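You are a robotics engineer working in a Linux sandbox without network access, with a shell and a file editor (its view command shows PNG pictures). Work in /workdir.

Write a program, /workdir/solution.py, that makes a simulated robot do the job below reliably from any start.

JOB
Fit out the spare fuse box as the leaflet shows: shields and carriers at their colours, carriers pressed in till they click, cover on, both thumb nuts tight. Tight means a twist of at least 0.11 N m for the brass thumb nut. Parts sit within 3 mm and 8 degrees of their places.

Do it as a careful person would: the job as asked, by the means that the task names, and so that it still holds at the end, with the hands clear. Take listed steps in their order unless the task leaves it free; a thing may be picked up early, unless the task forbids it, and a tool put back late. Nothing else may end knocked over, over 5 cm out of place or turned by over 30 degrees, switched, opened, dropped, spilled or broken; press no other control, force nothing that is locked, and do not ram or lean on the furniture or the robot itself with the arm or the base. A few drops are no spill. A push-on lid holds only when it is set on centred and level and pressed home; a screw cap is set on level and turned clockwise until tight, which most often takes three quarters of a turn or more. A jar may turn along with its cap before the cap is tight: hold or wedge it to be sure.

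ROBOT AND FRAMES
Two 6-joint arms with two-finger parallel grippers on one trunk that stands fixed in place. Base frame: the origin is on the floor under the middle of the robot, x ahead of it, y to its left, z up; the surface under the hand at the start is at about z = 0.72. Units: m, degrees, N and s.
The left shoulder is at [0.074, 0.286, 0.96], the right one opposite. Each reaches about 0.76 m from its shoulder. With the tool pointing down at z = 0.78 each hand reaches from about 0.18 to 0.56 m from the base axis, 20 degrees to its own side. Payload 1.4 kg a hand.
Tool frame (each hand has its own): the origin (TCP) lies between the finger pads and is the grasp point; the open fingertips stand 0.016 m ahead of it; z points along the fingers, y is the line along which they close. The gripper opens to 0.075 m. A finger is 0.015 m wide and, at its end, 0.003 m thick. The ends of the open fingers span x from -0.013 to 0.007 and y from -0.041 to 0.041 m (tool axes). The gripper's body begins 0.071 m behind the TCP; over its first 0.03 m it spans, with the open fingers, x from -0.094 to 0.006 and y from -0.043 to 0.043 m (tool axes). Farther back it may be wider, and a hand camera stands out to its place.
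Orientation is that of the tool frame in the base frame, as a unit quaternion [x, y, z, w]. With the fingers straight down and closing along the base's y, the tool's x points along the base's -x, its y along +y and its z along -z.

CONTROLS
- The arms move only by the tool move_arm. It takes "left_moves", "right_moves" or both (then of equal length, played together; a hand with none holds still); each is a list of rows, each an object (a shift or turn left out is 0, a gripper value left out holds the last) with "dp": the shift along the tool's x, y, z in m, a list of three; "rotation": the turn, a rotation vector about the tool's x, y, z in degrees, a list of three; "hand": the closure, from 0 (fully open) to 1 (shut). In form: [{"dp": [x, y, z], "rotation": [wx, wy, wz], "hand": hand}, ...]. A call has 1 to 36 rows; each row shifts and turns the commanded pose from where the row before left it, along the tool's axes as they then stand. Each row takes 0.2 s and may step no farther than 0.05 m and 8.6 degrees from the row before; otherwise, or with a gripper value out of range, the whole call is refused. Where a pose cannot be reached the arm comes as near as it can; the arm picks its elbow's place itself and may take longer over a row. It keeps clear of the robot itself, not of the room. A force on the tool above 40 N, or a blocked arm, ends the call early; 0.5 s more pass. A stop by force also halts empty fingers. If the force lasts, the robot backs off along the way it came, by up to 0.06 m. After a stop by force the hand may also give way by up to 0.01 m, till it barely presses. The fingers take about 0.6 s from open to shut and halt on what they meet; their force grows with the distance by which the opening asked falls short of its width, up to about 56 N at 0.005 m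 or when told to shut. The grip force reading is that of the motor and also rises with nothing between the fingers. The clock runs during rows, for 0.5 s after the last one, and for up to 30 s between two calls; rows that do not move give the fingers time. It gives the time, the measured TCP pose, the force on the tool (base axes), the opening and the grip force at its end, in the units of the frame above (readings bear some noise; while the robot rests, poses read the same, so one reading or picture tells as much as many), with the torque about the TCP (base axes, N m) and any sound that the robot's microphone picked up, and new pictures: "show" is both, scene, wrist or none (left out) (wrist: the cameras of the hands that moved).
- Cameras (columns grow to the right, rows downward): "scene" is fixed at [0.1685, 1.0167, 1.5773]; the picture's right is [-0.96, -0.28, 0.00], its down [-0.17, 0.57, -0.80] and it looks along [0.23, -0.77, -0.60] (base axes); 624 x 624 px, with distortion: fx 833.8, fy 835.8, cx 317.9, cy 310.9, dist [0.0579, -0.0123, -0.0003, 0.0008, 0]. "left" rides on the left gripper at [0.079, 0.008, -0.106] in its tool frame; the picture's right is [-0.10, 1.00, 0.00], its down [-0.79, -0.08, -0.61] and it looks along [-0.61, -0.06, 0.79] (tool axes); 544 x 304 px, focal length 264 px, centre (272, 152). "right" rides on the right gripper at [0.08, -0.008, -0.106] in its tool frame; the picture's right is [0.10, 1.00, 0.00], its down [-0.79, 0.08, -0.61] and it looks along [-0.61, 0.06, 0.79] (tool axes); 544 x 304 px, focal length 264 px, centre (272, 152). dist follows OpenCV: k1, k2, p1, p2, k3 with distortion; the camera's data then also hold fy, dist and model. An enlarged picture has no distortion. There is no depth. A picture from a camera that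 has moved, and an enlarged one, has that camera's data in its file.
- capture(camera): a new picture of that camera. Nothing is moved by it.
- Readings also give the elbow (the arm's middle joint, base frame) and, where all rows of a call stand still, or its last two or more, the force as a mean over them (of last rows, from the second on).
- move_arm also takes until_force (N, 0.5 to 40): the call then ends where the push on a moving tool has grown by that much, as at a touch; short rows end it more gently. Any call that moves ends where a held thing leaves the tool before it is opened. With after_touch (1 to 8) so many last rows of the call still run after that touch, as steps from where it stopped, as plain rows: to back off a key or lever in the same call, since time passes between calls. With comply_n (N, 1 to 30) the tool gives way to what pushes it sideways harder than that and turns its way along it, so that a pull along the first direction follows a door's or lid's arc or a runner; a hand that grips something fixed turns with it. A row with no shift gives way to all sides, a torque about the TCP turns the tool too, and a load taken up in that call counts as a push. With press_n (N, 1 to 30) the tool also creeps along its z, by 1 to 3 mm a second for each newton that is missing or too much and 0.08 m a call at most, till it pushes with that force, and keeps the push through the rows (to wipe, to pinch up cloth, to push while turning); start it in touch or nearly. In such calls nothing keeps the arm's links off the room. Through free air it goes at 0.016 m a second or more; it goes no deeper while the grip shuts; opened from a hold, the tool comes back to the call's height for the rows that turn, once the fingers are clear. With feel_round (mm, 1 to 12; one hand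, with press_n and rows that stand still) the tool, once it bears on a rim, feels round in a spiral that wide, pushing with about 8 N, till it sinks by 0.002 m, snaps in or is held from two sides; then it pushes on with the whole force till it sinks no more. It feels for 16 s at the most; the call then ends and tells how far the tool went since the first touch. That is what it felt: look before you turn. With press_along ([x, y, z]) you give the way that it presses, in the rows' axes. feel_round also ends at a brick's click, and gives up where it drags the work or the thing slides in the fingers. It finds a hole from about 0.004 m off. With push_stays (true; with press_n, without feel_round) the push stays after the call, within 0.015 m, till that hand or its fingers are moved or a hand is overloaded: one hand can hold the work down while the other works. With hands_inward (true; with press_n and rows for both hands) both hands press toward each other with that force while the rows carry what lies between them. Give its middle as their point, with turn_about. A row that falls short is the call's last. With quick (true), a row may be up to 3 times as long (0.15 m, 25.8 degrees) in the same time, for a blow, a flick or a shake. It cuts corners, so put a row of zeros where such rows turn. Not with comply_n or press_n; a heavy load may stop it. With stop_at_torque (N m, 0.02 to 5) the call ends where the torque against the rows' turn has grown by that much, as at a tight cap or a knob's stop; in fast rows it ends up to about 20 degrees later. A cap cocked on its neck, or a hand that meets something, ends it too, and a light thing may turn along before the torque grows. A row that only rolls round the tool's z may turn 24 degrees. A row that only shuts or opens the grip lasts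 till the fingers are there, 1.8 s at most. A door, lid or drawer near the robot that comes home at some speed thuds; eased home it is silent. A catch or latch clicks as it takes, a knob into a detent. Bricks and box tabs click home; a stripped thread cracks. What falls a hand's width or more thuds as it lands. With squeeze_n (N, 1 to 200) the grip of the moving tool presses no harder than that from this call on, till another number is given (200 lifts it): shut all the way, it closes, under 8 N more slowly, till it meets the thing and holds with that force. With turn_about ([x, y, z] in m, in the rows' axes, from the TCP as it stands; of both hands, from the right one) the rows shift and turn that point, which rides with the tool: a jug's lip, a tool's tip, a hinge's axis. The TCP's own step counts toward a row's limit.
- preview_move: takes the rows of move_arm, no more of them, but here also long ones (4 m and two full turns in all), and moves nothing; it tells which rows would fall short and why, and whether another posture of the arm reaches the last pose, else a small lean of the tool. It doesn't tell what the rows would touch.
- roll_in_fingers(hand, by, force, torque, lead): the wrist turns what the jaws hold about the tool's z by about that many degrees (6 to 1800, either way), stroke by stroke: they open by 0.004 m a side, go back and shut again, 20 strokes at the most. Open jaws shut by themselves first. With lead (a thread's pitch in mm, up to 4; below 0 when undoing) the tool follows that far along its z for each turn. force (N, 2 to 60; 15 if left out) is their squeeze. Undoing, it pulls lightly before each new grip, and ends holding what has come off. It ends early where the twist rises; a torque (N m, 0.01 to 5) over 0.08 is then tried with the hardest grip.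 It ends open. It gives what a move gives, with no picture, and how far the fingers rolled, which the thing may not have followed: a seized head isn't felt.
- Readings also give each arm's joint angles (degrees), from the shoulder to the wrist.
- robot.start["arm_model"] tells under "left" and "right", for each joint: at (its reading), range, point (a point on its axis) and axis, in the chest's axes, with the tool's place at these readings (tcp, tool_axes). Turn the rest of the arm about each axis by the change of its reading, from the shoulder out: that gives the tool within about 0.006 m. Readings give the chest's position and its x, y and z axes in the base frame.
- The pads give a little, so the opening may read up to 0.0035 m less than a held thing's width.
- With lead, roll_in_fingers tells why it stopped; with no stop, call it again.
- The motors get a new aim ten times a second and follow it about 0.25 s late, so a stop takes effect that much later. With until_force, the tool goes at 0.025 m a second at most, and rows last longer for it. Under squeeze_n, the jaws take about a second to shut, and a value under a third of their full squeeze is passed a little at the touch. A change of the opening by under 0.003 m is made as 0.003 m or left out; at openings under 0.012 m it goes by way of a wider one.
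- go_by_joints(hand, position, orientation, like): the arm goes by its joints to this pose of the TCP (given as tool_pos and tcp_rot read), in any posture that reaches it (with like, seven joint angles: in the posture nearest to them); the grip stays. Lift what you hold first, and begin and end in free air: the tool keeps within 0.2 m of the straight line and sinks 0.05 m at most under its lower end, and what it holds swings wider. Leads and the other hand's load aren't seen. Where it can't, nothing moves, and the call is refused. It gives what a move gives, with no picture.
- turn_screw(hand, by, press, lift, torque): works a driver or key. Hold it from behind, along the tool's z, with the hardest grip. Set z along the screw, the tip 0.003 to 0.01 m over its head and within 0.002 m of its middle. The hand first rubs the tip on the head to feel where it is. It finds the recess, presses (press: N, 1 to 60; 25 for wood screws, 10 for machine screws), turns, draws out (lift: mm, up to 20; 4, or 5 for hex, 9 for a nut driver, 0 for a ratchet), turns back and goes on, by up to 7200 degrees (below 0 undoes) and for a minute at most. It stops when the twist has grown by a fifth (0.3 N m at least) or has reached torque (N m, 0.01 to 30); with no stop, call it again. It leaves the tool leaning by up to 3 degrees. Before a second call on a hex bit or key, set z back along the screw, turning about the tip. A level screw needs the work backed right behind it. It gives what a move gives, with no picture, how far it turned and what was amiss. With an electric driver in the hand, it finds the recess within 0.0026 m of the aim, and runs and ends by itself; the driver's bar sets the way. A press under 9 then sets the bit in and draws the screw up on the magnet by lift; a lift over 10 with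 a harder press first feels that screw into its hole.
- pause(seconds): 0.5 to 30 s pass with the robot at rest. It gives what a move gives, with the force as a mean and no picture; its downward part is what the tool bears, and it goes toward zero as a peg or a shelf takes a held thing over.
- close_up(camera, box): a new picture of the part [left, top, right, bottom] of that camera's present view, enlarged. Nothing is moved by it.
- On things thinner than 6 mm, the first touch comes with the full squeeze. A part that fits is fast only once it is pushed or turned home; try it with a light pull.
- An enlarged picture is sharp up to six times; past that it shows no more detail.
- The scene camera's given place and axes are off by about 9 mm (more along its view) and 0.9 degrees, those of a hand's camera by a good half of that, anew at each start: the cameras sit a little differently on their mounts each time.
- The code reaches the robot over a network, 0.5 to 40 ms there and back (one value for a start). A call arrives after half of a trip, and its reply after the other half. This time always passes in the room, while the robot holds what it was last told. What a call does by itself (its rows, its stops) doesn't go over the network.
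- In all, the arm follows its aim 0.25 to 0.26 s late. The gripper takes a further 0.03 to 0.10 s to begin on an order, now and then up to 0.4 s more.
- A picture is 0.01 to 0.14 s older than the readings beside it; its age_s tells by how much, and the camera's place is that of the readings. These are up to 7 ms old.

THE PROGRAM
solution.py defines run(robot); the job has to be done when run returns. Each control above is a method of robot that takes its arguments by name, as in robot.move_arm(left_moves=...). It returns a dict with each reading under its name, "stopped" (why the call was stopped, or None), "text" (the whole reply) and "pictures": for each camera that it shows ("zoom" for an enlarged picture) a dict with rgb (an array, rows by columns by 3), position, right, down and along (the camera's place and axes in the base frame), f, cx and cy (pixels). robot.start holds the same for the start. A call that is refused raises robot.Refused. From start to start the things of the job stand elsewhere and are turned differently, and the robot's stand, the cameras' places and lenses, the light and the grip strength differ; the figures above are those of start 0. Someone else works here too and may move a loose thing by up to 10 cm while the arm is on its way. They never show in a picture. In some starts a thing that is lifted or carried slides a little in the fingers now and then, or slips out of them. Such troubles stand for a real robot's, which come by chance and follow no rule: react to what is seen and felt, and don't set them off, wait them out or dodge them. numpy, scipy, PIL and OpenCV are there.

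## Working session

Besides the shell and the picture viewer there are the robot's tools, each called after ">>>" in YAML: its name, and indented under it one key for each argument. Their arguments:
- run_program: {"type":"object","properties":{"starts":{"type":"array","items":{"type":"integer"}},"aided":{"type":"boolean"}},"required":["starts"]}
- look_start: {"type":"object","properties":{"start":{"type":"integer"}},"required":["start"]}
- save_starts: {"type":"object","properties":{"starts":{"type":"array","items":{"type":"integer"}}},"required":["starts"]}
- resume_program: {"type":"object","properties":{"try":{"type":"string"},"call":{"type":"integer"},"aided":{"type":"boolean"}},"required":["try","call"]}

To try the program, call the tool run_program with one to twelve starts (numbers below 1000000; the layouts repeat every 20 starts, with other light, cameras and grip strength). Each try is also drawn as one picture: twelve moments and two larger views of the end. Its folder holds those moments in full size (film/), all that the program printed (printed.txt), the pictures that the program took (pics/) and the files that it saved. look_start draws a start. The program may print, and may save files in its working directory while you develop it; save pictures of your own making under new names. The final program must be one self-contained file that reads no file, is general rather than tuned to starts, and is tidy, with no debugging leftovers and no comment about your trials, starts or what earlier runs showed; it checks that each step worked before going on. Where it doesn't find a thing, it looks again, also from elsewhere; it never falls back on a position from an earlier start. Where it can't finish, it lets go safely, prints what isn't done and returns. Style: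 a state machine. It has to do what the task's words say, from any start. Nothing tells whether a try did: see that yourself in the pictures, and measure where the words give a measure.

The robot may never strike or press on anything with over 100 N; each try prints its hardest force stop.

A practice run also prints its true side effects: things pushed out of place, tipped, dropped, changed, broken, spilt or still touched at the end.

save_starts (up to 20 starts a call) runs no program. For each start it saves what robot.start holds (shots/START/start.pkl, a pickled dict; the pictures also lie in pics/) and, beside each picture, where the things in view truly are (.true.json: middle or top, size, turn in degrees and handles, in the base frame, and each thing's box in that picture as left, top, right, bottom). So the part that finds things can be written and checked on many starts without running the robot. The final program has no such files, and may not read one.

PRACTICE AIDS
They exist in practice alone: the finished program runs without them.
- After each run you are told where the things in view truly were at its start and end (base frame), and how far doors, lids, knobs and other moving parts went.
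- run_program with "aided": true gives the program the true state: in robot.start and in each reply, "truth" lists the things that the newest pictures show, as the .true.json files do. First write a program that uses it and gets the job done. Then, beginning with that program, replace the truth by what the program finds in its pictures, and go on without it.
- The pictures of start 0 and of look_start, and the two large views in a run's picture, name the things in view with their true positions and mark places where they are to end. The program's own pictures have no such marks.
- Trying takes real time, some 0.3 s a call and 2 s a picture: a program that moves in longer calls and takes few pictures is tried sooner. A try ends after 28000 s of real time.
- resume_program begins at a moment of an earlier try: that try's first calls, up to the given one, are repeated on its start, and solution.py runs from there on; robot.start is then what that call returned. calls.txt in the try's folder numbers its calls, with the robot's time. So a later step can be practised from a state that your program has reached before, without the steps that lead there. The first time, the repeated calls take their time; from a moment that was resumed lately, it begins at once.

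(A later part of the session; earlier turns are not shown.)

```bash
cd /workdir && cat src/a_geom.py src/b_edges.py src/c_view.py
```

```text
import functools
import itertools

import cv2
import numpy as np
from scipy.spatial import ConvexHull
from scipy.spatial.transform import Rotation

MM = 0.001
X, Y, Z = np.eye(3)


# ---------------------------------------------------------------- poses (4 x 4)

def rot(axis, degrees):
    return cv2.Rodrigues(np.asarray(axis, float) * np.radians(degrees))[0]


def rotvec(R):
    return Rotation.from_matrix(R).as_rotvec()


def pose(p=(0, 0, 0), R=None):
    T = np.eye(4)
    T[:3, 3] = p
    if R is not None:
        T[:3, :3] = R
    return T


def shift(x=0.0, y=0.0, z=0.0):
    return pose((x, y, z))


def turn(axis, degrees):
    return pose(R=rot(axis, degrees))


def inv(T):
    return pose(-T[:3, :3].T @ T[:3, 3], T[:3, :3].T)


def apply(T, P):
    return np.asarray(P) @ T[:3, :3].T + T[:3, 3]


def twist(d):
    """The pose for a small step: three shifts, then a rotation vector."""
    return pose(d[:3], cv2.Rodrigues(np.array(d[3:], float))[0])


def untwist(T):
    return np.r_[T[:3, 3], rotvec(T[:3, :3])]


def lever(offset):
    """Turns a twist about one point into the twist of a point so far from it."""
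    L = np.eye(6)
    L[:3, 3:] = np.cross(offset, np.eye(3))
    return L


def spread(mm, degrees):
    """Standard deviations of a twist."""
    return np.r_[np.ones(3) * mm * MM, np.radians(np.ones(3) * degrees)]


def yaw_of(T):
    return np.degrees(np.arctan2(T[1, 0] - T[0, 1], T[0, 0] + T[1, 1]))


def tilt_of(T):
    return np.degrees(np.arccos(np.clip(T[2, 2], -1, 1)))


def flat(x, y, z, yaw):
    return pose((x, y, z), rot(Z, yaw))


def wrap(degrees, period=360):
    return (degrees + period / 2) % period - period / 2


def levelled(T, z=None):
    return flat(T[0, 3], T[1, 3], T[2, 3] if z is None else z, yaw_of(T))


def square(R):
    """The rotation nearest to a matrix of rounded axes."""
    return Rotation.from_matrix(R).as_matrix()


def norm(v):
    return np.linalg.norm(v, axis=-1)


def unit(v):
    return v / (norm(v)[..., None] + 1e-12)


def corners(lo, hi):
    return np.array(list(itertools.product(*zip(lo, hi))), float)


def dots(a, b):
    return np.einsum('ij,ij->i', a, b)


# ---------------------------------------------------------------- edge models

class Solid:
    """A convex body, normals . x <= offsets, that hides what lies behind it."""

    def __init__(self, normals, offsets):
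        self.normals, self.offsets = np.array(normals, float), np.array(offsets, float)

    @staticmethod
    def box(lo, hi):
        return Solid(np.r_[np.eye(3), -np.eye(3)], np.r_[hi, np.negative(lo)])

    @staticmethod
    def around(points):
        planes = np.unique(ConvexHull(points).equations.round(6), axis=0)
        return Solid(planes[:, :3], -planes[:, 3])

    def moved(self, T, grow=0.0):
        normals = self.normals @ T[:3, :3].T
        return Solid(normals, self.offsets + normals @ T[:3, 3] + grow)

    def hides(self, eye, P):
        gap = self.offsets - self.normals @ eye
        rate = (P - eye) @ self.normals.T
        with np.errstate(divide='ignore', invalid='ignore'):
            at = gap / rate
        enter = np.where(rate < 0, at, 0).max(1)
        leave = np.where(rate >= 0, at, 1).min(1)
        return np.maximum(enter, 0) < np.minimum(leave, 1)

    def depth(self, P):
        """How far points lie inside; below 0 outside."""
        return (self.offsets[:, None] - self.normals @ np.atleast_2d(P).T).min(0)


class Shape:
    """A thing's edges as sample points, in its own frame. Lengths are given in mm.

    Each sample has a place, a direction, an outward side, the normals of the two faces that
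    meet there, a rounding radius, and whether it is darker (-1) or brighter (1) outside.
    """

    def __init__(self, step):
        self.step, self.rows, self.tags, self.solids, self.faces = step, [], [], [], []

    def paint(self, paint, normal, xs, ys, zs):
        """Spots on one face that all show the same paint."""
        self.faces.append((paint, normal, np.array(list(itertools.product(xs, ys, zs))) * MM))

    def line(self, a, b, out, face, other=None, radius=0, outline=False, sign=0, tag='',
             margin=0.6, step=None):
        a, b = np.array(a, float), np.array(b, float)
        length = np.linalg.norm(b - a)
        along, inner = (b - a) / length, max(length - 2 * margin, 0)
        n = max(1, round(inner / (step or self.step)))
        for s in (length - inner) / 2 + (np.arange(n) + 0.5) * inner / n:
            self.rows.append(np.r_[(a + s * along) * MM, along, out, face,
                                   face if other is None else other, radius * MM, outline, sign])
            self.tags.append(tag)

    def patch(self, x0, x1, y0, y1, z, face=Z, **kw):
        """A rectangle drawn on a level face."""
        for x, out in ((x0, -X), (x1, X)):
            self.line((x, y0, z), (x, y1, z), out, face, **kw)
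        for y, out in ((y0, -Y), (y1, Y)):
            self.line((x0, y, z), (x1, y, z), out, face, **kw)

    def ring(self, x, y, z, r, n, face=Z, wall=False, **kw):
        for a in (np.arange(n) + 0.5) * 2 * np.pi / n:
            out, along = np.array([np.cos(a), np.sin(a), 0]), np.array([-np.sin(a), np.cos(a), 0])
            p = np.array([x, y, z]) + r * out
            self.line(p - along / 9, p + along / 9, out + face * wall, face,
                      out if wall else face, **kw)

    def box(self, lo, hi, radius=0, outline=True, solid=True, without=(), **kw):
        """A box with rounded edges; `without` names faces whose edges are left out."""
        lo, hi = np.array(lo, float), np.array(hi, float)
        ends = {-1: lo + radius, 1: hi - radius}
        for k in range(3):
            i, j = (k + 1) % 3, (k + 2) % 3
            for si in (-1, 1):
                for sj in (-1, 1):
                    if (i, si) in without or (j, sj) in without:
                        continue
                    a, b = ends[-1].copy(), ends[1].copy()
                    a[i] = b[i] = ends[si][i]
                    a[j] = b[j] = ends[sj][j]
                    f, g = si * np.eye(3)[i], sj * np.eye(3)[j]
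                    self.line(a, b, f + g, f, g, radius, outline, **kw)
        if solid:
            inset = 0.3 + 0.35 * radius
            self.solids.append(Solid.box((lo + inset) * MM, (hi - inset) * MM))

    def rod(self, x, y, z0, z1, r, **kw):
        self.box((x - r, y - r, z0 - r), (x + r, y + r, z1 + r), r, solid=False,
                 without=((2, -1), (2, 1)), **kw)

    def done(self):
        a = np.array(self.rows)
        self.P, self.along, self.out, self.face, self.other = (a[:, k:k + 3] for k in range(0, 15, 3))
        self.radius, self.outline, self.sign = a[:, 15], a[:, 16] > 0, a[:, 17]
        self.tags = np.array(self.tags)
        return self

    def seen_from(self, eye, hiders=()):
        """The samples that show from this place, and where on their roundings they lie."""
        ray = unit(eye - self.P)
        a, b = dots(ray, self.face), dots(ray, self.other)
        shows = np.maximum(a, b) > 0.03
        shows &= ~self.outline | (np.minimum(a, b) <= 0.03)
        k = np.flatnonzero(shows)
        side = unit(np.cross(self.along[k], ray[k]))
        side *= np.where(dots(side, self.out[k]) < 0, -1, 1)[:, None]
        P = self.P[k] + side * self.radius[k, None]
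        free = np.ones(len(k), bool)
        for solid in (*self.solids, *hiders):
            free &= ~solid.hides(eye, P)
        return k[free], P[free], side[free]


# ---------------------------------------------------------------- pictures

class View:
    """A hand camera's picture. Things in it are placed in the camera's frame."""

    def __init__(self, picture):
        self.rgb = np.ascontiguousarray(picture['rgb'])
        self.f, self.cx, self.cy = picture['f'], picture['cx'] - 0.5, picture['cy'] - 0.5
        self.height, self.width = self.rgb.shape[:2]
        self.blurs = {}

    def blurred(self, sigma):
        if sigma not in self.blurs:
            self.blurs[sigma] = cv2.GaussianBlur(self.rgb.astype(np.float32), (0, 0), sigma)
        return self.blurs[sigma]

    def project(self, C):
        return C[..., :2] / np.maximum(C[..., 2:], 1e-3) * self.f + (self.cx, self.cy)

    def rays(self, uv):
        uv = np.asarray(uv, float)
        return np.concatenate([(uv - (self.cx, self.cy)) / self.f, np.ones(uv.shape[:-1] + (1,))], -1)

    def inside(self, uv, margin=2):
        return ((uv >= margin) & (uv <= (self.width - 1 - margin, self.height - 1 - margin))).all(-1)

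    def colours(self, uv, sigma=0.6):
        m = uv.reshape(-1, uv.shape[-2], 2).astype(np.float32)
        got = cv2.remap(self.blurred(sigma), m[..., 0], m[..., 1], cv2.INTER_LINEAR,
                        borderMode=cv2.BORDER_REPLICATE)
        return got.reshape(uv.shape[:-1] + (3,))


class Trace:
    """A shape's edges as one picture would show them with the shape at pose T."""

    def __init__(self, view, shape, T, hiders=(), tags=None):
        back = inv(T)
        k, P, side = shape.seen_from(back[:3, 3], [s.moved(back) for s in hiders])
        C = apply(T, P)
        uv = view.project(C)
        along = view.project(apply(T, P + 1e-4 * shape.along[k])) - uv
        keep = view.inside(uv) & (C[:, 2] > 0.02)
        keep &= np.linalg.norm(along, axis=1) * C[:, 2] / view.f > 2e-5
        if tags is not None:
            keep &= np.isin(shape.tags[k], tags)
        self.view, self.k, self.uv, self.along = view, k[keep], uv[keep], unit(along[keep])
        P, C, side = P[keep], C[keep], side[keep]
        normal = self.along[:, ::-1] * (1, -1)
        outward = view.project(apply(T, P + 1e-4 * side)) - self.uv
        self.normal = normal * np.where(dots(normal, outward) < 0, -1, 1)[:, None]
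        self.sign, self.tags = shape.sign[self.k], shape.tags[self.k]
        self.scale = view.f / C[:, 2]
        pull = np.c_[self.normal, -dots(self.normal, C[:, :2]) / C[:, 2]] * self.scale[:, None]
        pull = pull @ T[:3, :3]
        self.J = np.c_[pull, np.cross(P, pull)]

    def strength(self, step):
        """How much a colour step across the samples looks like their edge."""
        size = np.linalg.norm(step, axis=-1)
        sign = self.sign.reshape((-1,) + (1,) * (size.ndim - 1))
        return np.where(sign * step.sum(-1) < 0, 0.15 * size, size)

    def find_edges(self, reach):
        """Edge candidates within `reach` pixels of each sample: offsets and their merit."""
        d = np.arange(-reach - 1.5, reach + 1.51, 0.5)
        line = self.uv[:, None] + d[None, :, None] * self.normal[:, None]
        colour = sum(self.view.colours(line + t * self.along[:, None]) for t in (-1.5, 0, 1.5)) / 3
        s = self.strength(colour[:, 4:] - colour[:, :-4])
        a, b, c = s[:, :-2], s[:, 1:-1], s[:, 2:]
        peak = (b > a) & (b >= c) & self.view.inside(line[:, 3:-3], 1)
        merit = np.where(peak, b * b / (b * b + 14 ** 2) * np.sqrt(b / (s.max(1, keepdims=True) + 1e-6)), 0)
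        at = d[3:-3] + 0.25 * (a - c) / np.minimum(a - 2 * b + c, -1e-6)
        best = np.argsort(-merit, axis=1)[:, :4]
        self.offset = np.take_along_axis(np.where(peak, at, 0), best, 1)
        self.merit = np.take_along_axis(merit, best, 1)

    def match(self, step, sigma):
        """Each sample's likely edge offset after a pose step, and the trust in it."""
        miss = self.offset - (self.J @ step)[:, None]
        w = self.merit * np.exp(-0.5 * (miss / sigma) ** 2)
        total = w.sum(1)
        return (w * self.offset).sum(1) / (total + 1e-9), total / (total + 0.15)

    def best_shift(self, reach):
        """The shift of the whole trace, in pixels, under which it lies best on edges."""
        pitch = max(1.5, reach / 12)
        g = np.arange(-reach, reach + 0.1, pitch)
        grid = np.stack(np.meshgrid(g, g), -1).reshape(-1, 2)
        at = self.uv[:, None] + grid
        across = self.normal[:, None] * pitch
        blur = round(0.6 * pitch, 1)
        s = self.strength(self.view.colours(at + across, blur) - self.view.colours(at - across, blur))
        score = (s / (s + 40)).mean(0) * (1 - 0.08 * (grid ** 2).sum(1) / reach ** 2)
        return grid[score.argmax()]


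class Fit:
    """A shape's pose in the camera's frame, fitted to the edges in one or more pictures.

    `prior` holds the standard deviations of the guess along the shape's own axes; `reach` is
    how far the edges are looked for, and `search` how far the shape may lie aside, in mm.
    """

    def __init__(self, views, shape, guess, prior, hiders=(), reach=2.0, search=0.0, start=None,
                 tags=None):
        T = guess if start is None else start
        self.T, self.score, self.count, self.cov = T, 0.0, 0, np.diag(prior ** 2)
        self.traces = []
        trace = Trace(views[0], shape, T, hiders, tags)
        if search and len(trace.k) > 5:
            scale = np.median(trace.scale)
            aside = trace.best_shift(search * MM * scale) / scale
            T = pose(np.r_[aside, 0]) @ T
        for width in (reach, reach / 2, reach / 4, 0):
            traces = [Trace(v, shape, T, hiders, tags) for v in views]
            traces = [t for t in traces if len(t.k)]
            if sum(len(t.k) for t in traces) < 6:
                return
            pixels = [max(width * MM * np.median(t.scale), 2.0) for t in traces]
            for t, px in zip(traces, pixels):
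                t.find_edges(np.ceil(px + 1))
            step, off = np.zeros(6), untwist(inv(guess) @ T)
            for share in (0.5, 0.4, 0.3, 0.25):
                H, g = np.diag(prior ** -2.0), -off / prior ** 2
                for t, px in zip(traces, pixels):
                    sigma = max(px * share, 0.6)
                    offset, trust = t.match(step, sigma)
                    w = trust / (sigma ** 2 + 0.5)
                    H, g = H + (t.J.T * w) @ t.J, g + t.J.T @ (w * offset)
                step = np.linalg.solve(H, g)
            T = T @ twist(step)
        for t in traces:
            t.hit = t.match(step, 0.8)[1]
        hits = np.concatenate([t.hit for t in traces])
        self.T, self.cov, self.traces = pose(T[:3, 3], square(T[:3, :3])), np.linalg.inv(H), traces
        self.score, self.count = hits.mean(), len(hits)

    def share(self, *tags):
        """How well the edges with these tags were found, and how many of them show."""
        hits = np.concatenate([np.zeros(0)] + [t.hit[np.isin(t.tags, tags)] for t in self.traces])
        return (hits.mean() if len(hits) else 0.0), len(hits)
```

View /workdir/runs/048_start213/film.png

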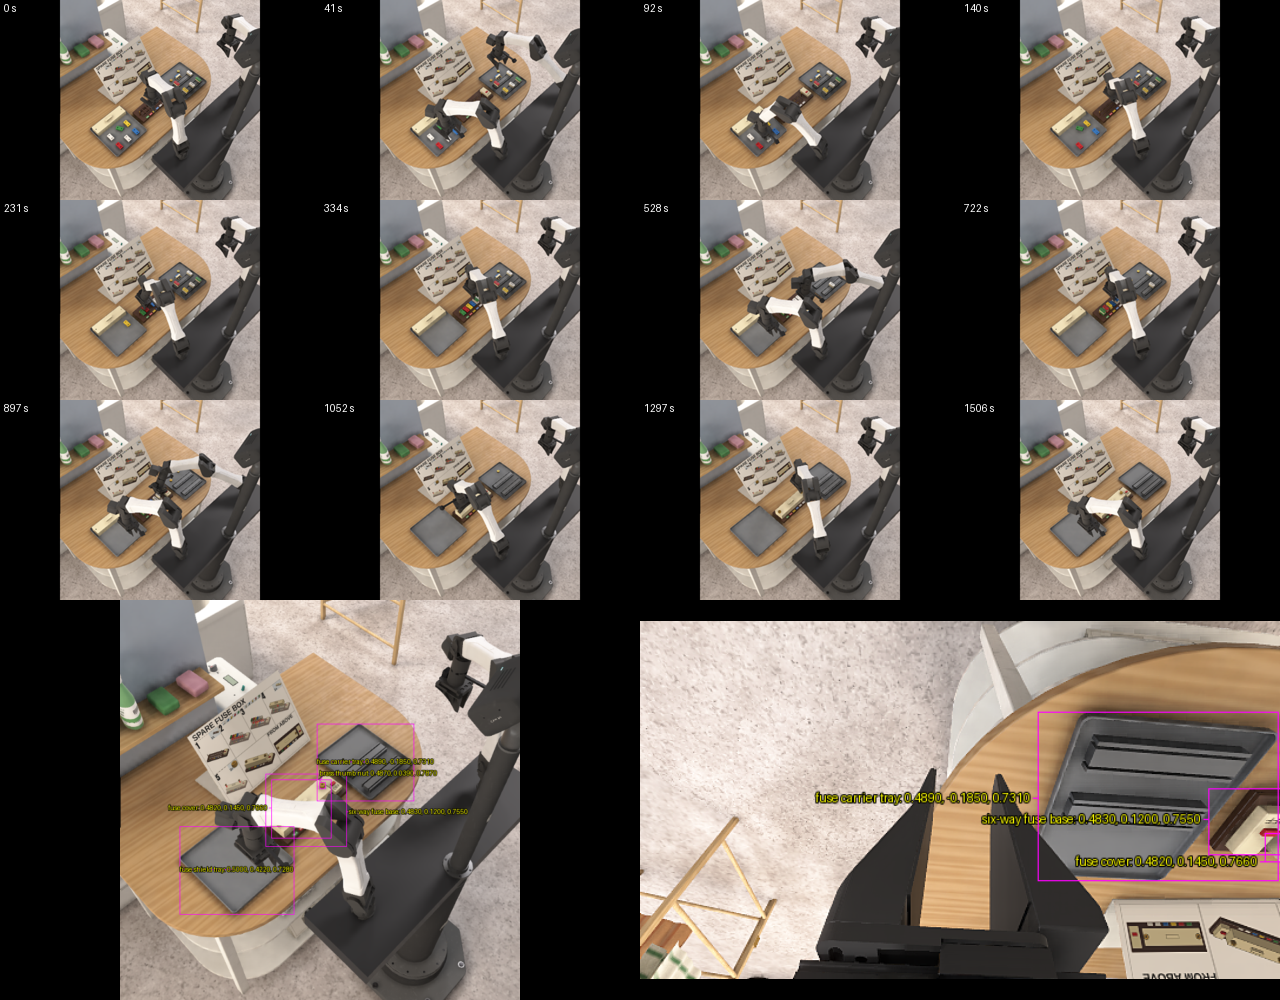

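```bash
cd /workdir && grep -n -B2 -A60 -m1 -e '-> rack' runs/048_start213/log.txt | cut -c1-150 | grep -v -e '   held' -e '   rack 0'; grep -n '!!' runs/048_start*/log.txt | cut -c1-160
```

```text
356-# choose 528.3
357-@ call 374
358:== blue carrier -> rack right 4.9 90 42 -10
359-# pick 528.3
360-   see blue carrier 0.78 [ 1.14 -0.5   0.81  2.2  -0.7   0.45]
361-   off [ 0.64 -0.59 49.97]
362-   see blue carrier 0.82 [-0.21  1.1   1.71 -1.09 -0.09  0.21]
363-   off [ 2.45 -0.74 17.39]
364-   see blue carrier 0.81 [ 0.58  0.29 -0.75 -0.27  0.12 -0.17]
365-   off [2.17 1.37 0.63]
366-   gap 0.0429 0.044 50.7
368-# fit 543.8
371-  rack 1.590818379788291 24.444826215676446 16.6424799178066
374-  rack -2.3115250277652155 3.4797161723787577 16.6424799178066
377-  rack 5.835029046809533 -4.267382665959954 16.6424799178066
380-  rack 6.179225857505371 -5.149706691427197 16.6424799178066
383-  rack 6.399449905396106 -5.389276670881595 16.6424799178066
386-  rack 6.4441705110793635 -5.319815623475783 16.6424799178066
387-!! the blue carrier does not go into the rack
388-# recover 563.4
389-# replan 566.5
390-== blue carrier --> rack 0.44662442033595007
391-# fit 566.5
394-  rack -2.7042628700304703 19.710019169496732 18.000000000000142
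397-  rack -1.5400394007108216 4.719072975673245 18.000000000000142
400-  rack 5.3504494695403375 -4.304926959266007 18.000000000000142
403-  rack 4.15203959433034 -4.492212137070572 18.000000000000142
406-  rack 4.1264274455512036 -4.726184391054471 18.000000000000142
409-  rack 4.341739553572365 -4.971450811089483 18.000000000000142
410-!! the blue carrier does not go into the rack
411-# recover 581.4
412-# replan 584.5
413-== blue carrier --> rack 0.4472479923309374
414-# fit 584.5
417-  rack -3.867014750989709 19.76386329725864 18.000000000000224
runs/048_start200/log.txt:65:!! the white shield does not go into its pocket
runs/048_start200/log.txt:437:!! stopped in row 7 (right hand): the held thing left the tool; the commanded pose is now the measured one
runs/048_start206/log.txt:482:!! the white carrier is not seen in the fingers
runs/048_start208/log.txt:81:!! the white shield in way 2 does not sit well
runs/048_start208/log.txt:480:!! the white carrier is not seen in the fingers
runs/048_start208/log.txt:495:!! the white carrier is not seen in the fingers
runs/048_start208/log.txt:510:!! the white carrier is not seen in the fingers
runs/048_start208/log.txt:563:!! the white carrier does not go into the rack
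runs/048_start208/log.txt:612:!! the white carrier is not seen in the fingers
runs/048_start208/log.txt:627:!! the white carrier is not seen in the fingers
runs/048_start208/log.txt:642:!! the white carrier is not seen in the fingers
runs/048_start208/log.txt:699:!! the white carrier is not seen in the fingers
runs/048_start208/log.txt:714:!! the white carrier is not seen in the fingers
runs/048_start210/log.txt:114:!! the white shield does not go into its pocket
runs/048_start212/log.txt:495:!! the white carrier is not seen in the fingers
runs/048_start212/log.txt:510:!! the white carrier is not seen in the fingers
runs/048_start212/log.txt:525:!! the white carrier is not seen in the fingers
runs/048_start212/log.txt:548:!! the white carrier does not go into the rack
runs/048_start212/log.txt:571:!! the white carrier does not go into the rack
runs/048_start212/log.txt:597:!! the white carrier does not go into the rack
runs/048_start212/log.txt:663:!! the white carrier is not seen in the fingers
runs/048_start212/log.txt:678:!! the white carrier is not seen in the fingers
runs/048_start212/log.txt:693:!! the white carrier is not seen in the fingers
runs/048_start212/log.txt:700:!! the rack is not clearly seen
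runs/048_start212/log.txt:707:!! the rack is not clearly seen
runs/048_start212/log.txt:714:!! the rack is not clearly seen
runs/048_start213/log.txt:387:!! the blue carrier does not go into the rack
runs/048_start213/log.txt:410:!! the blue carrier does not go into the rack
runs/048_start213/log.txt:433:!! the blue carrier does not go into the rack
runs/048_start214/log.txt:422:!! the fingers do not get down to the white carrier
runs/048_start214/log.txt:491:!! the white carrier does not go into its shield
runs/048_start214/log.txt:544:!! the white carrier does not go into its shield
```

```bash
cd /workdir && cat src/d_shapes.py
```

```text
# ---------------------------------------------------------------- the kit

TABLE = 0.720           # heights in m
TRAY = TABLE + 0.004
PLATE = TABLE + 0.020
PITCH = 32.0            # between the base's ways, mm
STUD = 106.0            # from the middle of the ways to each stud, mm
TIP = 9.0               # the studs stand so many mm out of the cover
THREAD = 5.6            # and a nut sinks to this height before its thread takes
WAYS = ('white', 'white', 'blue', 'yellow', 'red', 'green')     # counted from the main switch

SIDE_WALLS = [((x, -117, 0), (x + 2, 117, 41)) for x in (-32, 30)]        # the cover's
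END_WALLS = [((-32, y, 0), (32, y + 2, 41)) for y in (-117, 115)]
ROOF = (-32, -117, 39), (32, 117, 41)
HANDLE = (-7, -24, 41), (7, 24, 53)


def way_y(way):
    return (way - 2.5) * PITCH


def block(lo, hi):
    return Solid.box(np.array(lo) * MM, np.array(hi) * MM)


@functools.cache
def base_shape(shields=(), covered=False):
    """Origin on the plate amid the ways; x away from the labels, y away from the switch."""
    s = Shape(3.5)
    for y in map(way_y, () if covered else shields):
        s.box((-24, y - 12, 4), (24, y + 12, 12), outline=False, without=((2, -1),), tag='shield')
        for x in (-14, 14):
            s.patch(x - 2, x + 2, y - 4.75, y + 4.75, 12, step=2.5, sign=1, tag='shield')
    if covered:
        s.box((-32, -117, 0), (32, 117, 41), outline=False, tag='plate')
        s.box(*HANDLE, outline=False, margin=2, tag='handle')
    for way in range(6):
        y = way_y(way)
        s.patch(-51.95, -39.75, y - 11.1, y + 11.1, 0.2, sign=-1, step=2, tag='label')
    s.box((-54.8, -173.3, -6), (54.8, 124.5, 0.2), outline=False, without=((2, -1),), solid=False,
          tag='plate')
    s.patch(-27.45, 27.45, -95.45, 95.45, 4, tag='frame', step=5)
    s.patch(-24.6, 24.6, -92.55, 92.55, 4, tag='frame', step=5)
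    for k in range(5):
        y = (k - 2) * PITCH
        for side in (-1, 1):
            s.line((-24.6, y + side * 3.5, 4), (24.6, y + side * 3.5, 4), side * Y, Z, tag='frame')
        s.solids.append(block((-24.5, y - 3.3, 0), (24.5, y + 3.3, 3.7)))
    for side in (-1, 1):
        s.patch(side * 14.05 - 2.1, side * 14.05 + 2.1, -85.8, 85.8, 0.2, tag='bus')
        s.rod(0, side * STUD, 1, 41, 2.85, step=2, tag='stud')
        s.rod(0, side * STUD, 42, 48, 2.85, step=1, tag='stud')
        s.ring(0, side * STUD, 50, 2, 10, tag='tip', margin=0)
        s.solids.append(block((-1.9, side * STUD - 1.9, 0), (1.9, side * STUD + 1.9, 49)))
    s.solids.append(block((-41, -168, 0), (41, -124, 26)))
    return s.done()


def shield_shape():
    s = Shape(2)
    s.box((-24, -12, 0), (24, 12, 12), outline=False, tag='body')
    for side in (-1, 1):
        z = 6 + 6 * side
        for x in (-14, 14):
            s.patch(x - 2, x + 2, -4.75, 4.75, z, side * Z, step=1.2, margin=0.4, sign=1, tag='mark')
            s.paint('hole', side * Z, [x], (-2.5, 0, 2.5), [z])
        s.paint('own', side * Z, (-20.5, -8, -3, 3, 8, 20.5), (-8.5, 0, 8.5), [z])
        s.paint('own', side * Y, (-20, -10, 0, 10, 20), [side * 12], (4, 8))
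        s.paint('own', side * X, [side * 24], (-8, 0, 8), (4, 8))
    return s.done()


def carrier_shape():
    s = Shape(2)
    s.box((-22, -10, 0), (22, 10, 14), 1.5, tag='body', without=((2, 1),))
    s.box((-22, -10, 14), (22, 10, 22), 1.5, tag='body', without=((2, -1),))
    s.patch(-12, 12, -2, 2, 22, step=1.5, margin=0.4, tag='mark')
    for side in (-1, 1):
        s.line((-20, side * 9.8, 14), (20, side * 9.8, 14), Z, side * Y, tag='seam')
        s.line((side * 21.8, -8, 14), (side * 21.8, 8, 14), Z, side * X, tag='seam')
        s.box((side * 14 - 1, -3.75, -18), (side * 14 + 1, 3.75, 0), without=((2, 1),), step=1.5,
              tag='blade')
        s.paint('own', side * Y, (-18, -12, -6, 0, 6, 12, 18), [side * 10], [17.6])
        s.paint('own', side * X, [side * 22], (-6, 0, 6), [17.6])
        s.paint('pale', side * Y, (-18, -9, 0, 9, 18), [side * 10], (5, 10.5))
        s.paint('pale', side * X, [side * 22], (-6, 0, 6), (5, 10.5))
    s.paint('own', Z, (-18, -12, -6, 0, 6, 12, 18), (-5.7, 5.7), [22])
    s.paint('window', Z, (-9, -4.5, 0, 4.5, 9), [0], [22])
    return s.done()


def cover_shape():
    s = Shape(4)
    s.box((-32, -117, 0), (32, 117, 41), outline=False, solid=False, tag='body')
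    s.box(*HANDLE, outline=False, margin=2, tag='handle')
    s.solids += [block(*wall).moved(np.eye(4), -0.3 * MM) for wall in (*SIDE_WALLS, *END_WALLS, ROOF)]
    for z in (0, 39):
        s.patch(-30, 30, -115, 115, z, face=-Z, step=8, tag='inside')
    s.paint('wall', -Z, (-25, 25), range(-110, 111, 44), [0])
    for side in (-1, 1):
        s.ring(0, side * STUD, 41, 3.65, 16, sign=1, tag='mark')
        s.paint('hole', Z, (-1, 0, 1), [side * STUD], [41])
        s.paint('own', Z, (-25, -12, 12, 25), side * np.array([45, 65, 85, 110]), [41])
        s.paint('wall', side * X, [side * 32], range(-110, 111, 44), (6, 35))
    return s.done()


def nut_shape():
    s = Shape(1.5)
    s.ring(0, 0, 12.1, 9.55, 32, tag='body')
    s.ring(0, 0, 12.1, 3.43, 16, tag='mark')
    s.ring(0, 0, 1, 10.1, 32, face=-Z, wall=True, outline=True, tag='body')
    s.rod(0, 0, 1, 11, 10.1, step=0.9, tag='body')
    s.solids.append(block((-6.5, -6.5, 1.5), (6.5, 6.5, 11.5)))
    s.paint('own', Z, (-5.6, 5.6), (-3.6, 0, 3.6), [12])
    s.paint('own', Z, (-3.6, 0, 3.6), (-5.6, 5.6), [12])
    s.paint('hole', Z, (-0.8, 0.8), (-0.8, 0.8), [12])
    for out in (X, Y, -X, -Y):
        s.paint('wall', out, [10 * out[0]], [10 * out[1]], (2, 6, 10))
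    return s.done()


def rack_shape():
    s = Shape(3)
    s.box((-21.5, -92, -19), (21.5, 92, 0), outline=False, without=((2, -1),), tag='body')
    for x, out in ((-16, X), (-12, -X), (12, X), (16, -X)):
        s.line((x, -90, 0), (x, 90, 0), out, Z, sign=-1, tag='mark')
    return s.done()


class Kind:
    """A sort of part: its edges, and boxes in mm for its body and for what is gripped when it stands.

    When it has fallen it is gripped by its body or by one of its `walls`, clear of its `limbs`.
    """

    def __init__(self, name, shape, body, handle=None, walls=(), limbs=(), top_heavy=0):
        self.name, self.shape = name, shape
        self.lo, self.hi = np.array(body) * MM
        self.middle, self.size = (self.lo + self.hi) / 2, self.hi - self.lo
        self.balance = self.middle + top_heavy * MM * Z
        self.solid, self.handle = Solid.box(self.lo, self.hi), corners(*(handle or body)) * MM
        self.holds = [corners(*box) * MM for box in (body, *walls)]
        self.limbs = [block(*box) for box in (*walls, *limbs)]


BASE = base_shape()
SHIELD = Kind('shield', shield_shape(), ((-24, -12, 0), (24, 12, 12)), ((-24, -12, 5.8), (24, 12, 12)))
CARRIER = Kind('carrier', carrier_shape(), ((-22, -10, 0), (22, 10, 22)), ((-22, -10, 8), (22, 10, 22)),
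               limbs=[((x - 1, -3.75, -18), (x + 1, 3.75, 0)) for x in (-14, 14)])
COVER = Kind('cover', cover_shape(), ((-32, -117, 0), (32, 117, 41)), ((-7, -24, 43), (7, 24, 53)),
             SIDE_WALLS, (*END_WALLS, ROOF, HANDLE), top_heavy=9)
NUT = Kind('nut', nut_shape(), ((-10, -10, 0), (10, 10, 12)), ((-10, -10, 3.5), (10, 10, 12)))
RACK = Kind('rack', rack_shape(), ((-21.5, -92, -19), (21.5, 92, 0)))
FRAME = block((-28, -96, -1), (28, 96, 4))      # the ribs round the shields' pockets
BASE_SOLIDS = (block((-55, -174, -20), (55, 125, 0)), FRAME,
               block((-42, -170, 0), (42, -122, 34)), block((-3, STUD - 3, 0), (3, STUD + 3, 50)),
               block((-3, -STUD - 3, 0), (3, -STUD + 3, 50)))
LEAFLET = block((175, -190, -20), (400, 150, 300))      # room kept free behind the base


# ---------------------------------------------------------------- the hand

OPEN = 0.075
FINGERTIP = np.array([6, 0, 15.5]) * MM     # the pads' corner on the camera's side
HEEL = np.array([-7.8, 0, 14]) * MM         # and on the other
FINGER = ((15.5, -7.8, 2.6), (-11.6, -29.5, 7.6), (-45, -57, 21.5), (-70, -70, 25))  # z, far x, thickness


def fingers_shape(gap):
    s = Shape(1.5)
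    for side in (-1, 1):
        tip, end, near, kink, root, corner, heel, far = (
            (x, side * (y + gap / MM / 2), z) for x, y, z in (
                (6, 0.8, 15.5), (6, 2.3, 15.5), (6.15, 3.3, 12.3), (6.25, 7.6, -12.3),
                (6.35, 21.5, -45.7), (6, 0, 15.3), (-7.8, 0, 14), (-48.5, 1.6, -35.7)))
        s.line(tip, end, Z, X, sign=1, step=0.3, margin=0.2)
        s.line(near, kink, side * Y, X, sign=1)
        s.line(kink, root, side * Y, X, sign=1, step=2)
        s.line(corner, heel, Z, -side * Y, sign=1, step=1)
        s.line(heel, far, Z - X, -side * Y, sign=1, step=2.5)
    return s.done()


def finger_sections(gap):
    """The corners of each convex piece of the two fingers."""
    for side in (-1, 1):
        for pair in zip(FINGER, FINGER[1:]):
            yield np.array([(x * MM, side * (gap / 2 + y * MM), z * MM)
                            for z, far, thick in pair for x in (far, 6.5) for y in (0, thick)])


def hand_solids(gap):
    return [*map(Solid.around, finger_sections(gap)), block((-94, -65, -101), (8, 65, -62))]


@functools.cache
def hand_points(gap_mm):
    """Points all over the fingers, the gripper's body and the camera."""
    z, far, thick = np.array(FINGER[::-1]).T
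    points = [(x, side * (gap_mm / 2 + y), h)
              for h in 15.5 - np.arange(22) ** 1.46
              for x in np.linspace(np.interp(h, z, far), 6.5, int((25 - h) / 5) + 2)
              for y in (0, np.interp(h, z, thick)) for side in (-1, 1)]
    points += itertools.product(np.linspace(-94, 8, 9), np.linspace(-50, 50, 9), (-68, -105, -150))
    points += itertools.product([-94], np.linspace(-50, 50, 9), range(-75, -140, -7))
    points += itertools.product((54, 79, 104), (-32, -16, 0, 16, 32), (-81, -106, -131))
    return np.array(points) * MM
```

```bash
cd /workdir && for f in runs/0{39,40,41,42,43,44,45,46,47,48}*/log.txt; do awk -v f=$f '/> rack/{printf "\n%s %s: ", substr(f,6,13), $0} /^  rack /{printf "(%.1f %.1f) ", $2, $3} /!!.*rack/{printf " FAIL"}' $f; done | cut -c1-260; ls runs/*/log.pkl | wc -l
```

```text
039_start106/ == blue carrier -> rack right 5.7 90 20 -30: 
039_start106/ == blue carrier -> rack right 6.9 90 20 -30: 
039_start106/ == blue carrier -> rack right 10.9 90 20 -30: 
039_start106/ == blue carrier -> rack right 14.7 90 20 -30: 
039_start106/ == blue carrier -> rack right 21.8 90 20 -30: 
039_start107/ == green carrier -> rack right 5.4 270 -38 10: 
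039_start108/ == white carrier -> rack right 5.0 90 35 -20: 
039_start108/ == white carrier -> rack right 5.4 90 28 -20: 
039_start110/ == green carrier -> rack right 5.7 270 -30 20: 
039_start110/ == blue carrier -> rack right 5.9 90 42 -10: (-4.1 17.9) (-1.6 4.4) (0.8 -5.3) (0.9 -17.1) 
039_start113/ == blue carrier -> rack right 5.7 90 28 -20: (-0.5 24.8) (-4.1 3.4) (0.4 -3.3) (0.5 -14.8) 
040_start104/ == blue carrier -> rack right 15.4 90 20 -30: (-2.9 22.6) (-1.6 6.0) (0.6 -3.6) (0.3 -6.0) (0.4 -6.2) (0.5 -6.4) (0.5 -6.2) (0.5 -6.1) (0.5 -6.3) (0.5 -6.1) (0.5 -6.2) (0.5 -6.1) (0.6 -6.1) (0.5 -5.4)  FAIL
040_start104/ == blue carrier --> rack 2.8618767045304874: (-2.8 22.9) (-2.4 5.7) (0.2 -3.3) (0.4 -4.7) (0.3 -4.6) (0.3 -4.9) (0.4 -4.9) (0.3 -5.0) (0.4 -5.0) (0.3 -4.9) (0.4 -4.9) (0.4 -5.0) (0.4 -4.9) (0.4 -5.0)  FAIL
040_start104/ == blue carrier --> rack 2.8654484006806316: (-2.0 20.2) (-2.5 6.3) (0.2 -3.4) (0.4 -4.9) (0.4 -5.0) (0.4 -4.9) (0.4 -4.9) (0.4 -4.9) (0.4 -4.8) (0.4 -5.0) (0.4 -5.0) (0.4 -4.9) (0.4 -4.9) (0.4 -5.0)  FAIL
040_start104/ == blue carrier -> rack right 8.8 90 35 20: 
040_start104/ == blue carrier -> rack right 15.8 90 20 30: (-6.2 16.8) (-2.0 5.8) (0.3 -4.8) (0.1 -12.5) 
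040_start114/ == blue carrier -> rack right 6.5 90 20 -30: (-1.4 19.7) (-0.4 4.0) (-6.3 2.3) (8.1 -0.6) (-5.5 -0.4) (-5.1 -0.5) (-5.8 -0.4) (-3.6 -0.7) (-4.1 -0.7) (-5.0 -0.6) (-2.6 -0.6) (-3.9 -0.6) (-4.8 -0.6) (-4.3 -0.9)  FAIL
040_start114/ == blue carrier --> rack 2.887624616840329: (-2.5 23.9) (2.4 5.4) (-3.3 4.7) (0.3 -4.4) (0.4 -12.3) 
040_start126/ == blue carrier -> rack right 6.1 90 20 -30: (-0.7 23.7) (-2.3 6.3) (0.6 -4.5) (0.6 -13.1) 
041_start143/ == white carrier -> rack right 5.2 90 28 -20: 
041_start143/ == white carrier -> rack right 5.4 90 20 -30: (-5.9 27.8) (-1.9 5.3) (0.8 -3.9) (0.7 -12.9) 
041_start146/ == blue carrier -> rack right 6.9 90 20 -30: 
041_start149/ == white carrier -> rack left 7.9 270 -38 10:  FAIL
041_start149/ == white carrier --> rack 0.647767433235263: (-11.7 26.8) (0.1 13.1) (2.7 7.2) (-3.8 1.1) (-3.2 8.8) (-3.0 8.4) (-6.9 21.5) (-4.6 13.8)  FAIL
041_start149/ == white carrier -> rack right 4.5 90 35 -10: 
041_start149/ == white carrier -> rack right 5.1 90 35 -10: 
041_start149/ == white carrier -> rack right 8.3 270 -38 -10: 
041_start149/ == white carrier -> rack right 7.4 90 35 -10: 
041_start150/ == blue carrier -> rack right 8.6 270 -20 30: (-6.3 18.7) (-2.8 4.6) (0.4 -4.1)  FAIL
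041_start150/ == blue carrier --> rack 2.289518385630733: (-3.2 22.0) (-4.0 4.4) (0.4 -4.2) (0.5 -11.9) 
041_start153/ == green carrier -> rack right 4.9 90 42 -10: (1.0 21.8) (-3.9 1.8) (0.0 -1.9) (-5.3 1.4) (0.1 -1.2) (-4.9 2.0) (0.2 -1.3) (-4.3 3.6) (0.1 -1.5) (-3.4 3.2) (0.2 -3.3) (0.1 -15.5) 
041_start153/ == blue carrier -> rack right 5.5 90 35 -10: (-7.3 20.5) (-6.2 2.3) (-4.0 3.5) (1.0 -3.2) (0.9 -17.8) 
041_start155/ == white carrier -> rack right 4.1 90 28 -20: 
042_start142/ == green carrier -> rack right 5.0 90 42 -10: (-1.4 22.6) (-3.8 4.6) (0.1 -1.7) (-3.7 3.0) (0.2 -1.9) (-2.3 3.0) (0.3 -0.6) (-1.9 5.2) (0.2 -2.1) (-3.6 5.1) (0.2 -1.8) (-2.8 3.7) (0.4 -0.4) (-2.9 3.7) (0.2 -1.8) (-2.7 4.9)  FAIL
042_start142/ == green carrier --> rack 0.66869873631092: (-1.0 26.2) (-2.8 3.7) (0.2 -2.7) (0.5 -16.8) 
043_start145/ == green carrier -> rack right 5.7 90 28 20: (-3.6 25.0) (-3.8 4.6) (0.5 -3.3) (-0.8 -16.6) 
044_start146/ == blue carrier -> rack right 5.3 90 42 -10: (-1.0 22.2) (-3.5 5.1) (0.6 -3.3) (0.8 -17.4) 
045_start152/ == red carrier -> rack right 15.4 90 -20 -30: 
045_start152/ == red carrier -> rack right 15.4 90 -20 -30: 
045_start152/ == red carrier -> rack right 18.1 90 -20 -30: (3.3 24.9) (-1.4 5.1) (0.8 -4.0) (0.8 -11.9) 
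048_start204/ == blue carrier -> rack right 9.5 90 20 30: (-4.5 19.8) (0.3 7.2) (-5.0 5.3) (0.6 -3.4) (0.0 -12.2) 
048_start206/ == blue carrier -> rack right 6.0 90 20 -30: (-4.9 23.1) (-3.2 5.8) (0.4 -5.4) (1.8 0.7) (-1.2 0.5) (6.2 1.0) (-3.4 2.4) (5.1 1.7) (-2.5 2.5) (1.1 2.4) (1.0 6.0) (-0.0 -10.4) 
048_start206/ == white carrier -> rack right 4.8 270 -38 10: (-8.1 22.4) (-2.6 2.1) (0.1 -6.0) 
048_start206/ == white carrier --> rack 1.2664773822774444: (-2.7 25.4) (-1.8 7.3) (0.4 -4.4) (0.4 -14.3) 
048_start208/ == white carrier --> rack 1.0021163472510801: (-13.1 17.4) (0.1 8.2) (-6.5 3.5) (1.4 2.6) (1.7 -0.3) (-0.4 5.6) (-3.7 7.0) (-2.6 -0.8) (-3.6 8.3) (-0.1 -0.8) (-6.5 -1.2) (-5.1 7.8) (-1.4 -0.3) (-1.9 7.4) (-1.8 -0.8) (0.7 4.5)  FAIL
048_start208/ == white carrier --> rack 1.105752759322477: (-0.4 20.9) (-5.2 2.7) (-6.7 -4.5) (-7.3 -17.9) 
048_start208/ == white carrier --> rack 0.6517002561544477: (-8.1 18.9) (-0.4 5.1) (-6.4 3.7) (2.5 9.4) (-1.0 6.1) (-0.8 -6.2) (-0.7 -17.5) 
048_start210/ == blue carrier -> rack right 5.2 90 42 -10: (-4.0 17.4) (-2.5 3.2) (0.8 -3.8) (0.7 -17.7) 
048_start212/ == white carrier --> rack 1.4472743100967547: (-13.9 12.8) (-5.0 4.6) (5.3 -3.7) (7.0 -7.6) (6.4 -7.8) (6.5 -7.9)  FAIL
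048_start212/ == white carrier --> rack 1.1003371257430898: (-4.0 23.1) (-3.9 3.7) (5.2 -3.5) (6.5 -7.7) (6.5 -8.3) (6.6 -8.0)  FAIL
048_start212/ == white carrier --> rack 0.9369747741731682: (-4.7 23.7) (-7.1 4.5) (-1.9 8.4) (5.7 -2.8) (6.4 -7.6) (6.4 -7.6) (6.5 -7.9)  FAIL
048_start212/ == white carrier -> rack right 4.3 90 35 -10: (3.2 30.4) (1.3 5.4) (1.3 -2.2) (-7.9 8.3) (-2.7 5.7) (0.8 -4.5) (-0.5 -18.2) 
048_start212/ == white carrier --> rack 1.0149967690979729:  FAIL
048_start212/ == white carrier --> rack 0.7531380371535145:  FAIL
048_start212/ == white carrier --> rack 0.7177175627548087:  FAIL
048_start213/ == blue carrier -> rack right 4.9 90 42 -10: (1.6 24.4) (-2.3 3.5) (5.8 -4.3) (6.2 -5.1) (6.4 -5.4) (6.4 -5.3)  FAIL
048_start213/ == blue carrier --> rack 0.44662442033595007: (-2.7 19.7) (-1.5 4.7) (5.4 -4.3) (4.2 -4.5) (4.1 -4.7) (4.3 -5.0)  FAIL
048_start213/ == blue carrier --> rack 0.4472479923309374: (-3.9 19.8) (-1.9 5.8) (5.3 -3.3) (4.8 -5.0) (4.9 -4.8) (5.0 -4.6)  FAIL
048_start213/ == blue carrier -> rack right 4.9 90 35 -10: (-2.8 17.5) (-0.9 5.1) (-1.0 6.1) (0.5 -3.7) (-0.6 -16.8) 
048_start214/ == blue carrier -> rack right 7.1 90 28 -20: (-5.7 25.1) (-5.9 5.7) (-0.4 -1.1) (-0.5 -14.2) 
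42
```

```bash
cd /workdir && sed -n 356,470p runs/048_start213/log.txt | cut -c1-110; ls runs/*/log.pkl | cut -c6-18 | tr '\n' ' '
```

```text
# choose 528.3
@ call 374
== blue carrier -> rack right 4.9 90 42 -10
# pick 528.3
   see blue carrier 0.78 [ 1.14 -0.5   0.81  2.2  -0.7   0.45]
   off [ 0.64 -0.59 49.97]
   see blue carrier 0.82 [-0.21  1.1   1.71 -1.09 -0.09  0.21]
   off [ 2.45 -0.74 17.39]
   see blue carrier 0.81 [ 0.58  0.29 -0.75 -0.27  0.12 -0.17]
   off [2.17 1.37 0.63]
   gap 0.0429 0.044 50.7
   held 0.80 [ 0.36  2.09 -4.59  5.28 -0.07 -0.67] 0
# fit 543.8
   held 0.82 [ 0.73 -0.06 -0.23 -0.2   0.32  0.01] 0
   rack 0.75 246 [-4.88  0.5  -2.53  0.41 -0.17 -0.33]
  rack 1.590818379788291 24.444826215676446 16.6424799178066
   held 0.81 [ 0.1   0.04 -0.16  0.02 -0.12 -0.05] 0
   rack 0.75 242 [-0.22  0.69  0.39 -0.38 -0.17  0.13]
  rack -2.3115250277652155 3.4797161723787577 16.6424799178066
   held 0.81 [ 0.   -0.03  0.21  0.05 -0.2  -0.02] 0
   rack 0.75 229 [-0.94  2.36  0.37 -0.01  0.04  0.28]
  rack 5.835029046809533 -4.267382665959954 16.6424799178066
   held 0.81 [ 0.05  0.01 -0.03  0.03 -0.13 -0.04] 0
   rack 0.75 242 [ 0.82 -0.94 -1.73 -0.22 -0.07  0.09]
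  rack 6.179225857505371 -5.149706691427197 16.6424799178066
   held 0.80 [ 0.09  0.03 -0.19 -0.   -0.14 -0.02] 0
   rack 0.76 240 [ 0.19 -0.19 -0.35 -0.18 -0.14 -0.04]
  rack 6.399449905396106 -5.389276670881595 16.6424799178066
   held 0.81 [ 0.01 -0.02  0.14  0.02 -0.17 -0.03] 0
   rack 0.76 240 [-0.31  0.05 -0.37 -0.23 -0.23 -0.12]
  rack 6.4441705110793635 -5.319815623475783 16.6424799178066
!! the blue carrier does not go into the rack
# recover 563.4
# replan 566.5
== blue carrier --> rack 0.44662442033595007
# fit 566.5
   held 0.81 [ 0.02 -0.04  0.02 -0.11 -0.13  0.05] 0
   rack 0.80 280 [-0.16 -0.92  2.2   0.62  0.04 -0.16]
  rack -2.7042628700304703 19.710019169496732 18.000000000000142
   held 0.82 [ 0.04  0.01 -0.05  0.   -0.05 -0.02] 0
   rack 0.80 268 [-0.03  0.05 -0.14  0.06 -0.04 -0.  ]
  rack -1.5400394007108216 4.719072975673245 18.000000000000142
   held 0.81 [-0.05  0.03  0.    0.1   0.13  0.03] 0
   rack 0.78 244 [-0.67  1.95  0.49  0.02 -0.06  0.15]
  rack 5.3504494695403375 -4.304926959266007 18.000000000000142
   held 0.80 [-0.06  0.02  0.18  0.16  0.04 -0.02] 0
   rack 0.76 268 [ 0.56 -1.35 -2.09 -0.49  0.03 -0.02]
  rack 4.15203959433034 -4.492212137070572 18.000000000000142
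   held 0.79 [-0.04 -0.04  0.05 -0.09  0.06  0.05] 0
   rack 0.77 271 [-0.16  0.16 -0.42 -0.36  0.    0.02]
  rack 4.1264274455512036 -4.726184391054471 18.000000000000142
   held 0.79 [ 0.06 -0.   -0.23 -0.11  0.11  0.04] 0
   rack 0.76 274 [ 0.26 -0.32 -0.41 -0.35  0.13  0.  ]
  rack 4.341739553572365 -4.971450811089483 18.000000000000142
!! the blue carrier does not go into the rack
# recover 581.4
# replan 584.5
== blue carrier --> rack 0.4472479923309374
# fit 584.5
   held 0.81 [-0.03 -0.    0.06 -0.01 -0.1   0.  ] 0
   rack 0.80 279 [-0.1   1.57  3.25  0.96  0.09  0.1 ]
  rack -3.867014750989709 19.76386329725864 18.000000000000224
   held 0.81 [ 0.01  0.03 -0.14  0.02  0.05 -0.03] 0
   rack 0.79 264 [ 0.22 -1.54 -0.29  0.27 -0.13 -0.27]
  rack -1.8800857344239357 5.752254655719387 18.000000000000224
   held 0.80 [ 0.   -0.04  0.27  0.02 -0.13  0.01] 0
   rack 0.78 244 [-0.78  1.31 -0.19 -0.03 -0.07  0.16]
  rack 5.267938149421566 -3.2977455810892926 18.000000000000224
   held 0.80 [ 0.09  0.08 -0.25  0.14 -0.02 -0.09] 0
   rack 0.75 267 [ 0.81 -1.87 -2.12 -0.78  0.04 -0.24]
  rack 4.841743935673618 -4.990063796682737 18.000000000000224
   held 0.80 [-0.08 -0.03  0.24  0.03 -0.03  0.03] 0
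   rack 0.75 272 [-0.46  0.71 -0.75 -0.36 -0.07  0.32]
  rack 4.909724992241055 -4.772148875511032 18.000000000000224
   held 0.81 [-0.01 -0.04  0.11 -0.05 -0.01  0.02] 0
   rack 0.76 270 [-0.07  0.74  0.06  0.18 -0.17  0.11]
  rack 5.0206224457526 -4.638157040423217 18.000000000000224
!! the blue carrier does not go into the rack
# recover 599.7
# replan 602.8
== blue carrier --> table 0.22083508158327833
# fit 602.8
# check 617.5
# choose 621.2
@ call 451
== blue carrier -> rack right 4.9 90 35 -10
# pick 621.2
   see blue carrier 0.76 [-0.62  0.37  1.06  3.21 -0.05  0.09]
   off [ 1.42 -1.37 48.89]
   see blue carrier 0.78 [-0.19  0.51  0.52 -0.47 -0.38  0.35]
   off [ 1.58 -0.01 19.56]
   see blue carrier 0.79 [-0.22  1.05  0.79 -1.4  -0.26  0.01]
   off [3.57 1.94 1.81]
   gap 0.0429 0.044 49.9
   held 0.80 [-0.29 -0.39  1.54  1.01  0.58 -0.04] 0
# fit 636.2
   held 0.82 [ 0.13  0.49 -1.08 -0.07 -0.06 -0.18] 0
   rack 0.82 255 [ 0.62 -0.96  2.7   0.84  0.68 -0.45]
  rack -2.781581771409168 17.461737322793443 16.64561531872617
   held 0.82 [ 0.07  0.02 -0.15 -0.14 -0.2  -0.12] 0
   rack 0.80 247 [ 0.16 -0.04  0.68  0.32  0.28  0.01]
  rack -0.8929938363633624 5.064730033441978 16.64561531872617
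   held 0.82 [ 0.05  0.   -0.06 -0.08 -0.15 -0.07] 0
   rack 0.79 247 [-0.38 -0.11  0.01 -0.03 -0.04 -0.01]
  rack -1.0090294911667808 6.136963316550632 16.64561531872617
   held 0.82 [ 0.07  0.05 -0.12 -0.02 -0.17 -0.05] 0
   rack 0.76 236 [-0.4   2.04 -0.45 -0.72 -0.11  0.19]
  rack 0.49911489828535577 -3.728606961255959 16.64561531872617
   held 0.82 [ 0.05 -0.   -0.07 -0.1  -0.13  0.01] 0
   rack 0.71 234 [ 0.16  0.34 -0.55  0.43  0.17  0.23]
  rack -0.621370009537374 -16.833393085368996 16.64561531872617
# check 656.8
# choose 662.7
@ call 480
== blue carrier -> white carrier in way 2 right 2.2 0 35 -1
004_start1/lo 008_start0/lo 008_start2/lo 008_start7/lo 009_start16/l 009_start19/l 009_start3/lo 009_start9/lo 010_start1/lo 011_start1/lo 012_start10/l 012_start12/l 012_start13/l 012_start26/l 012_start4/lo 012_start7/lo 013_start1/lo 014_start1/lo 015_start1/lo 016_start16/l 017_start1/lo 017_start16/l 017_start7/lo 018_start16/l 021_start0/lo 022_start0/lo 023_start0/lo 026_start0/lo 027_start0/lo 028_start0/lo 029_start0/lo 030_start0/lo 031_start0/lo 032_start0/lo 033_start0/lo 034_start0/lo 036_start0/lo 042_start142/ 043_start145/ 044_start146/ 045_start152/ 046_start143/ 
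```

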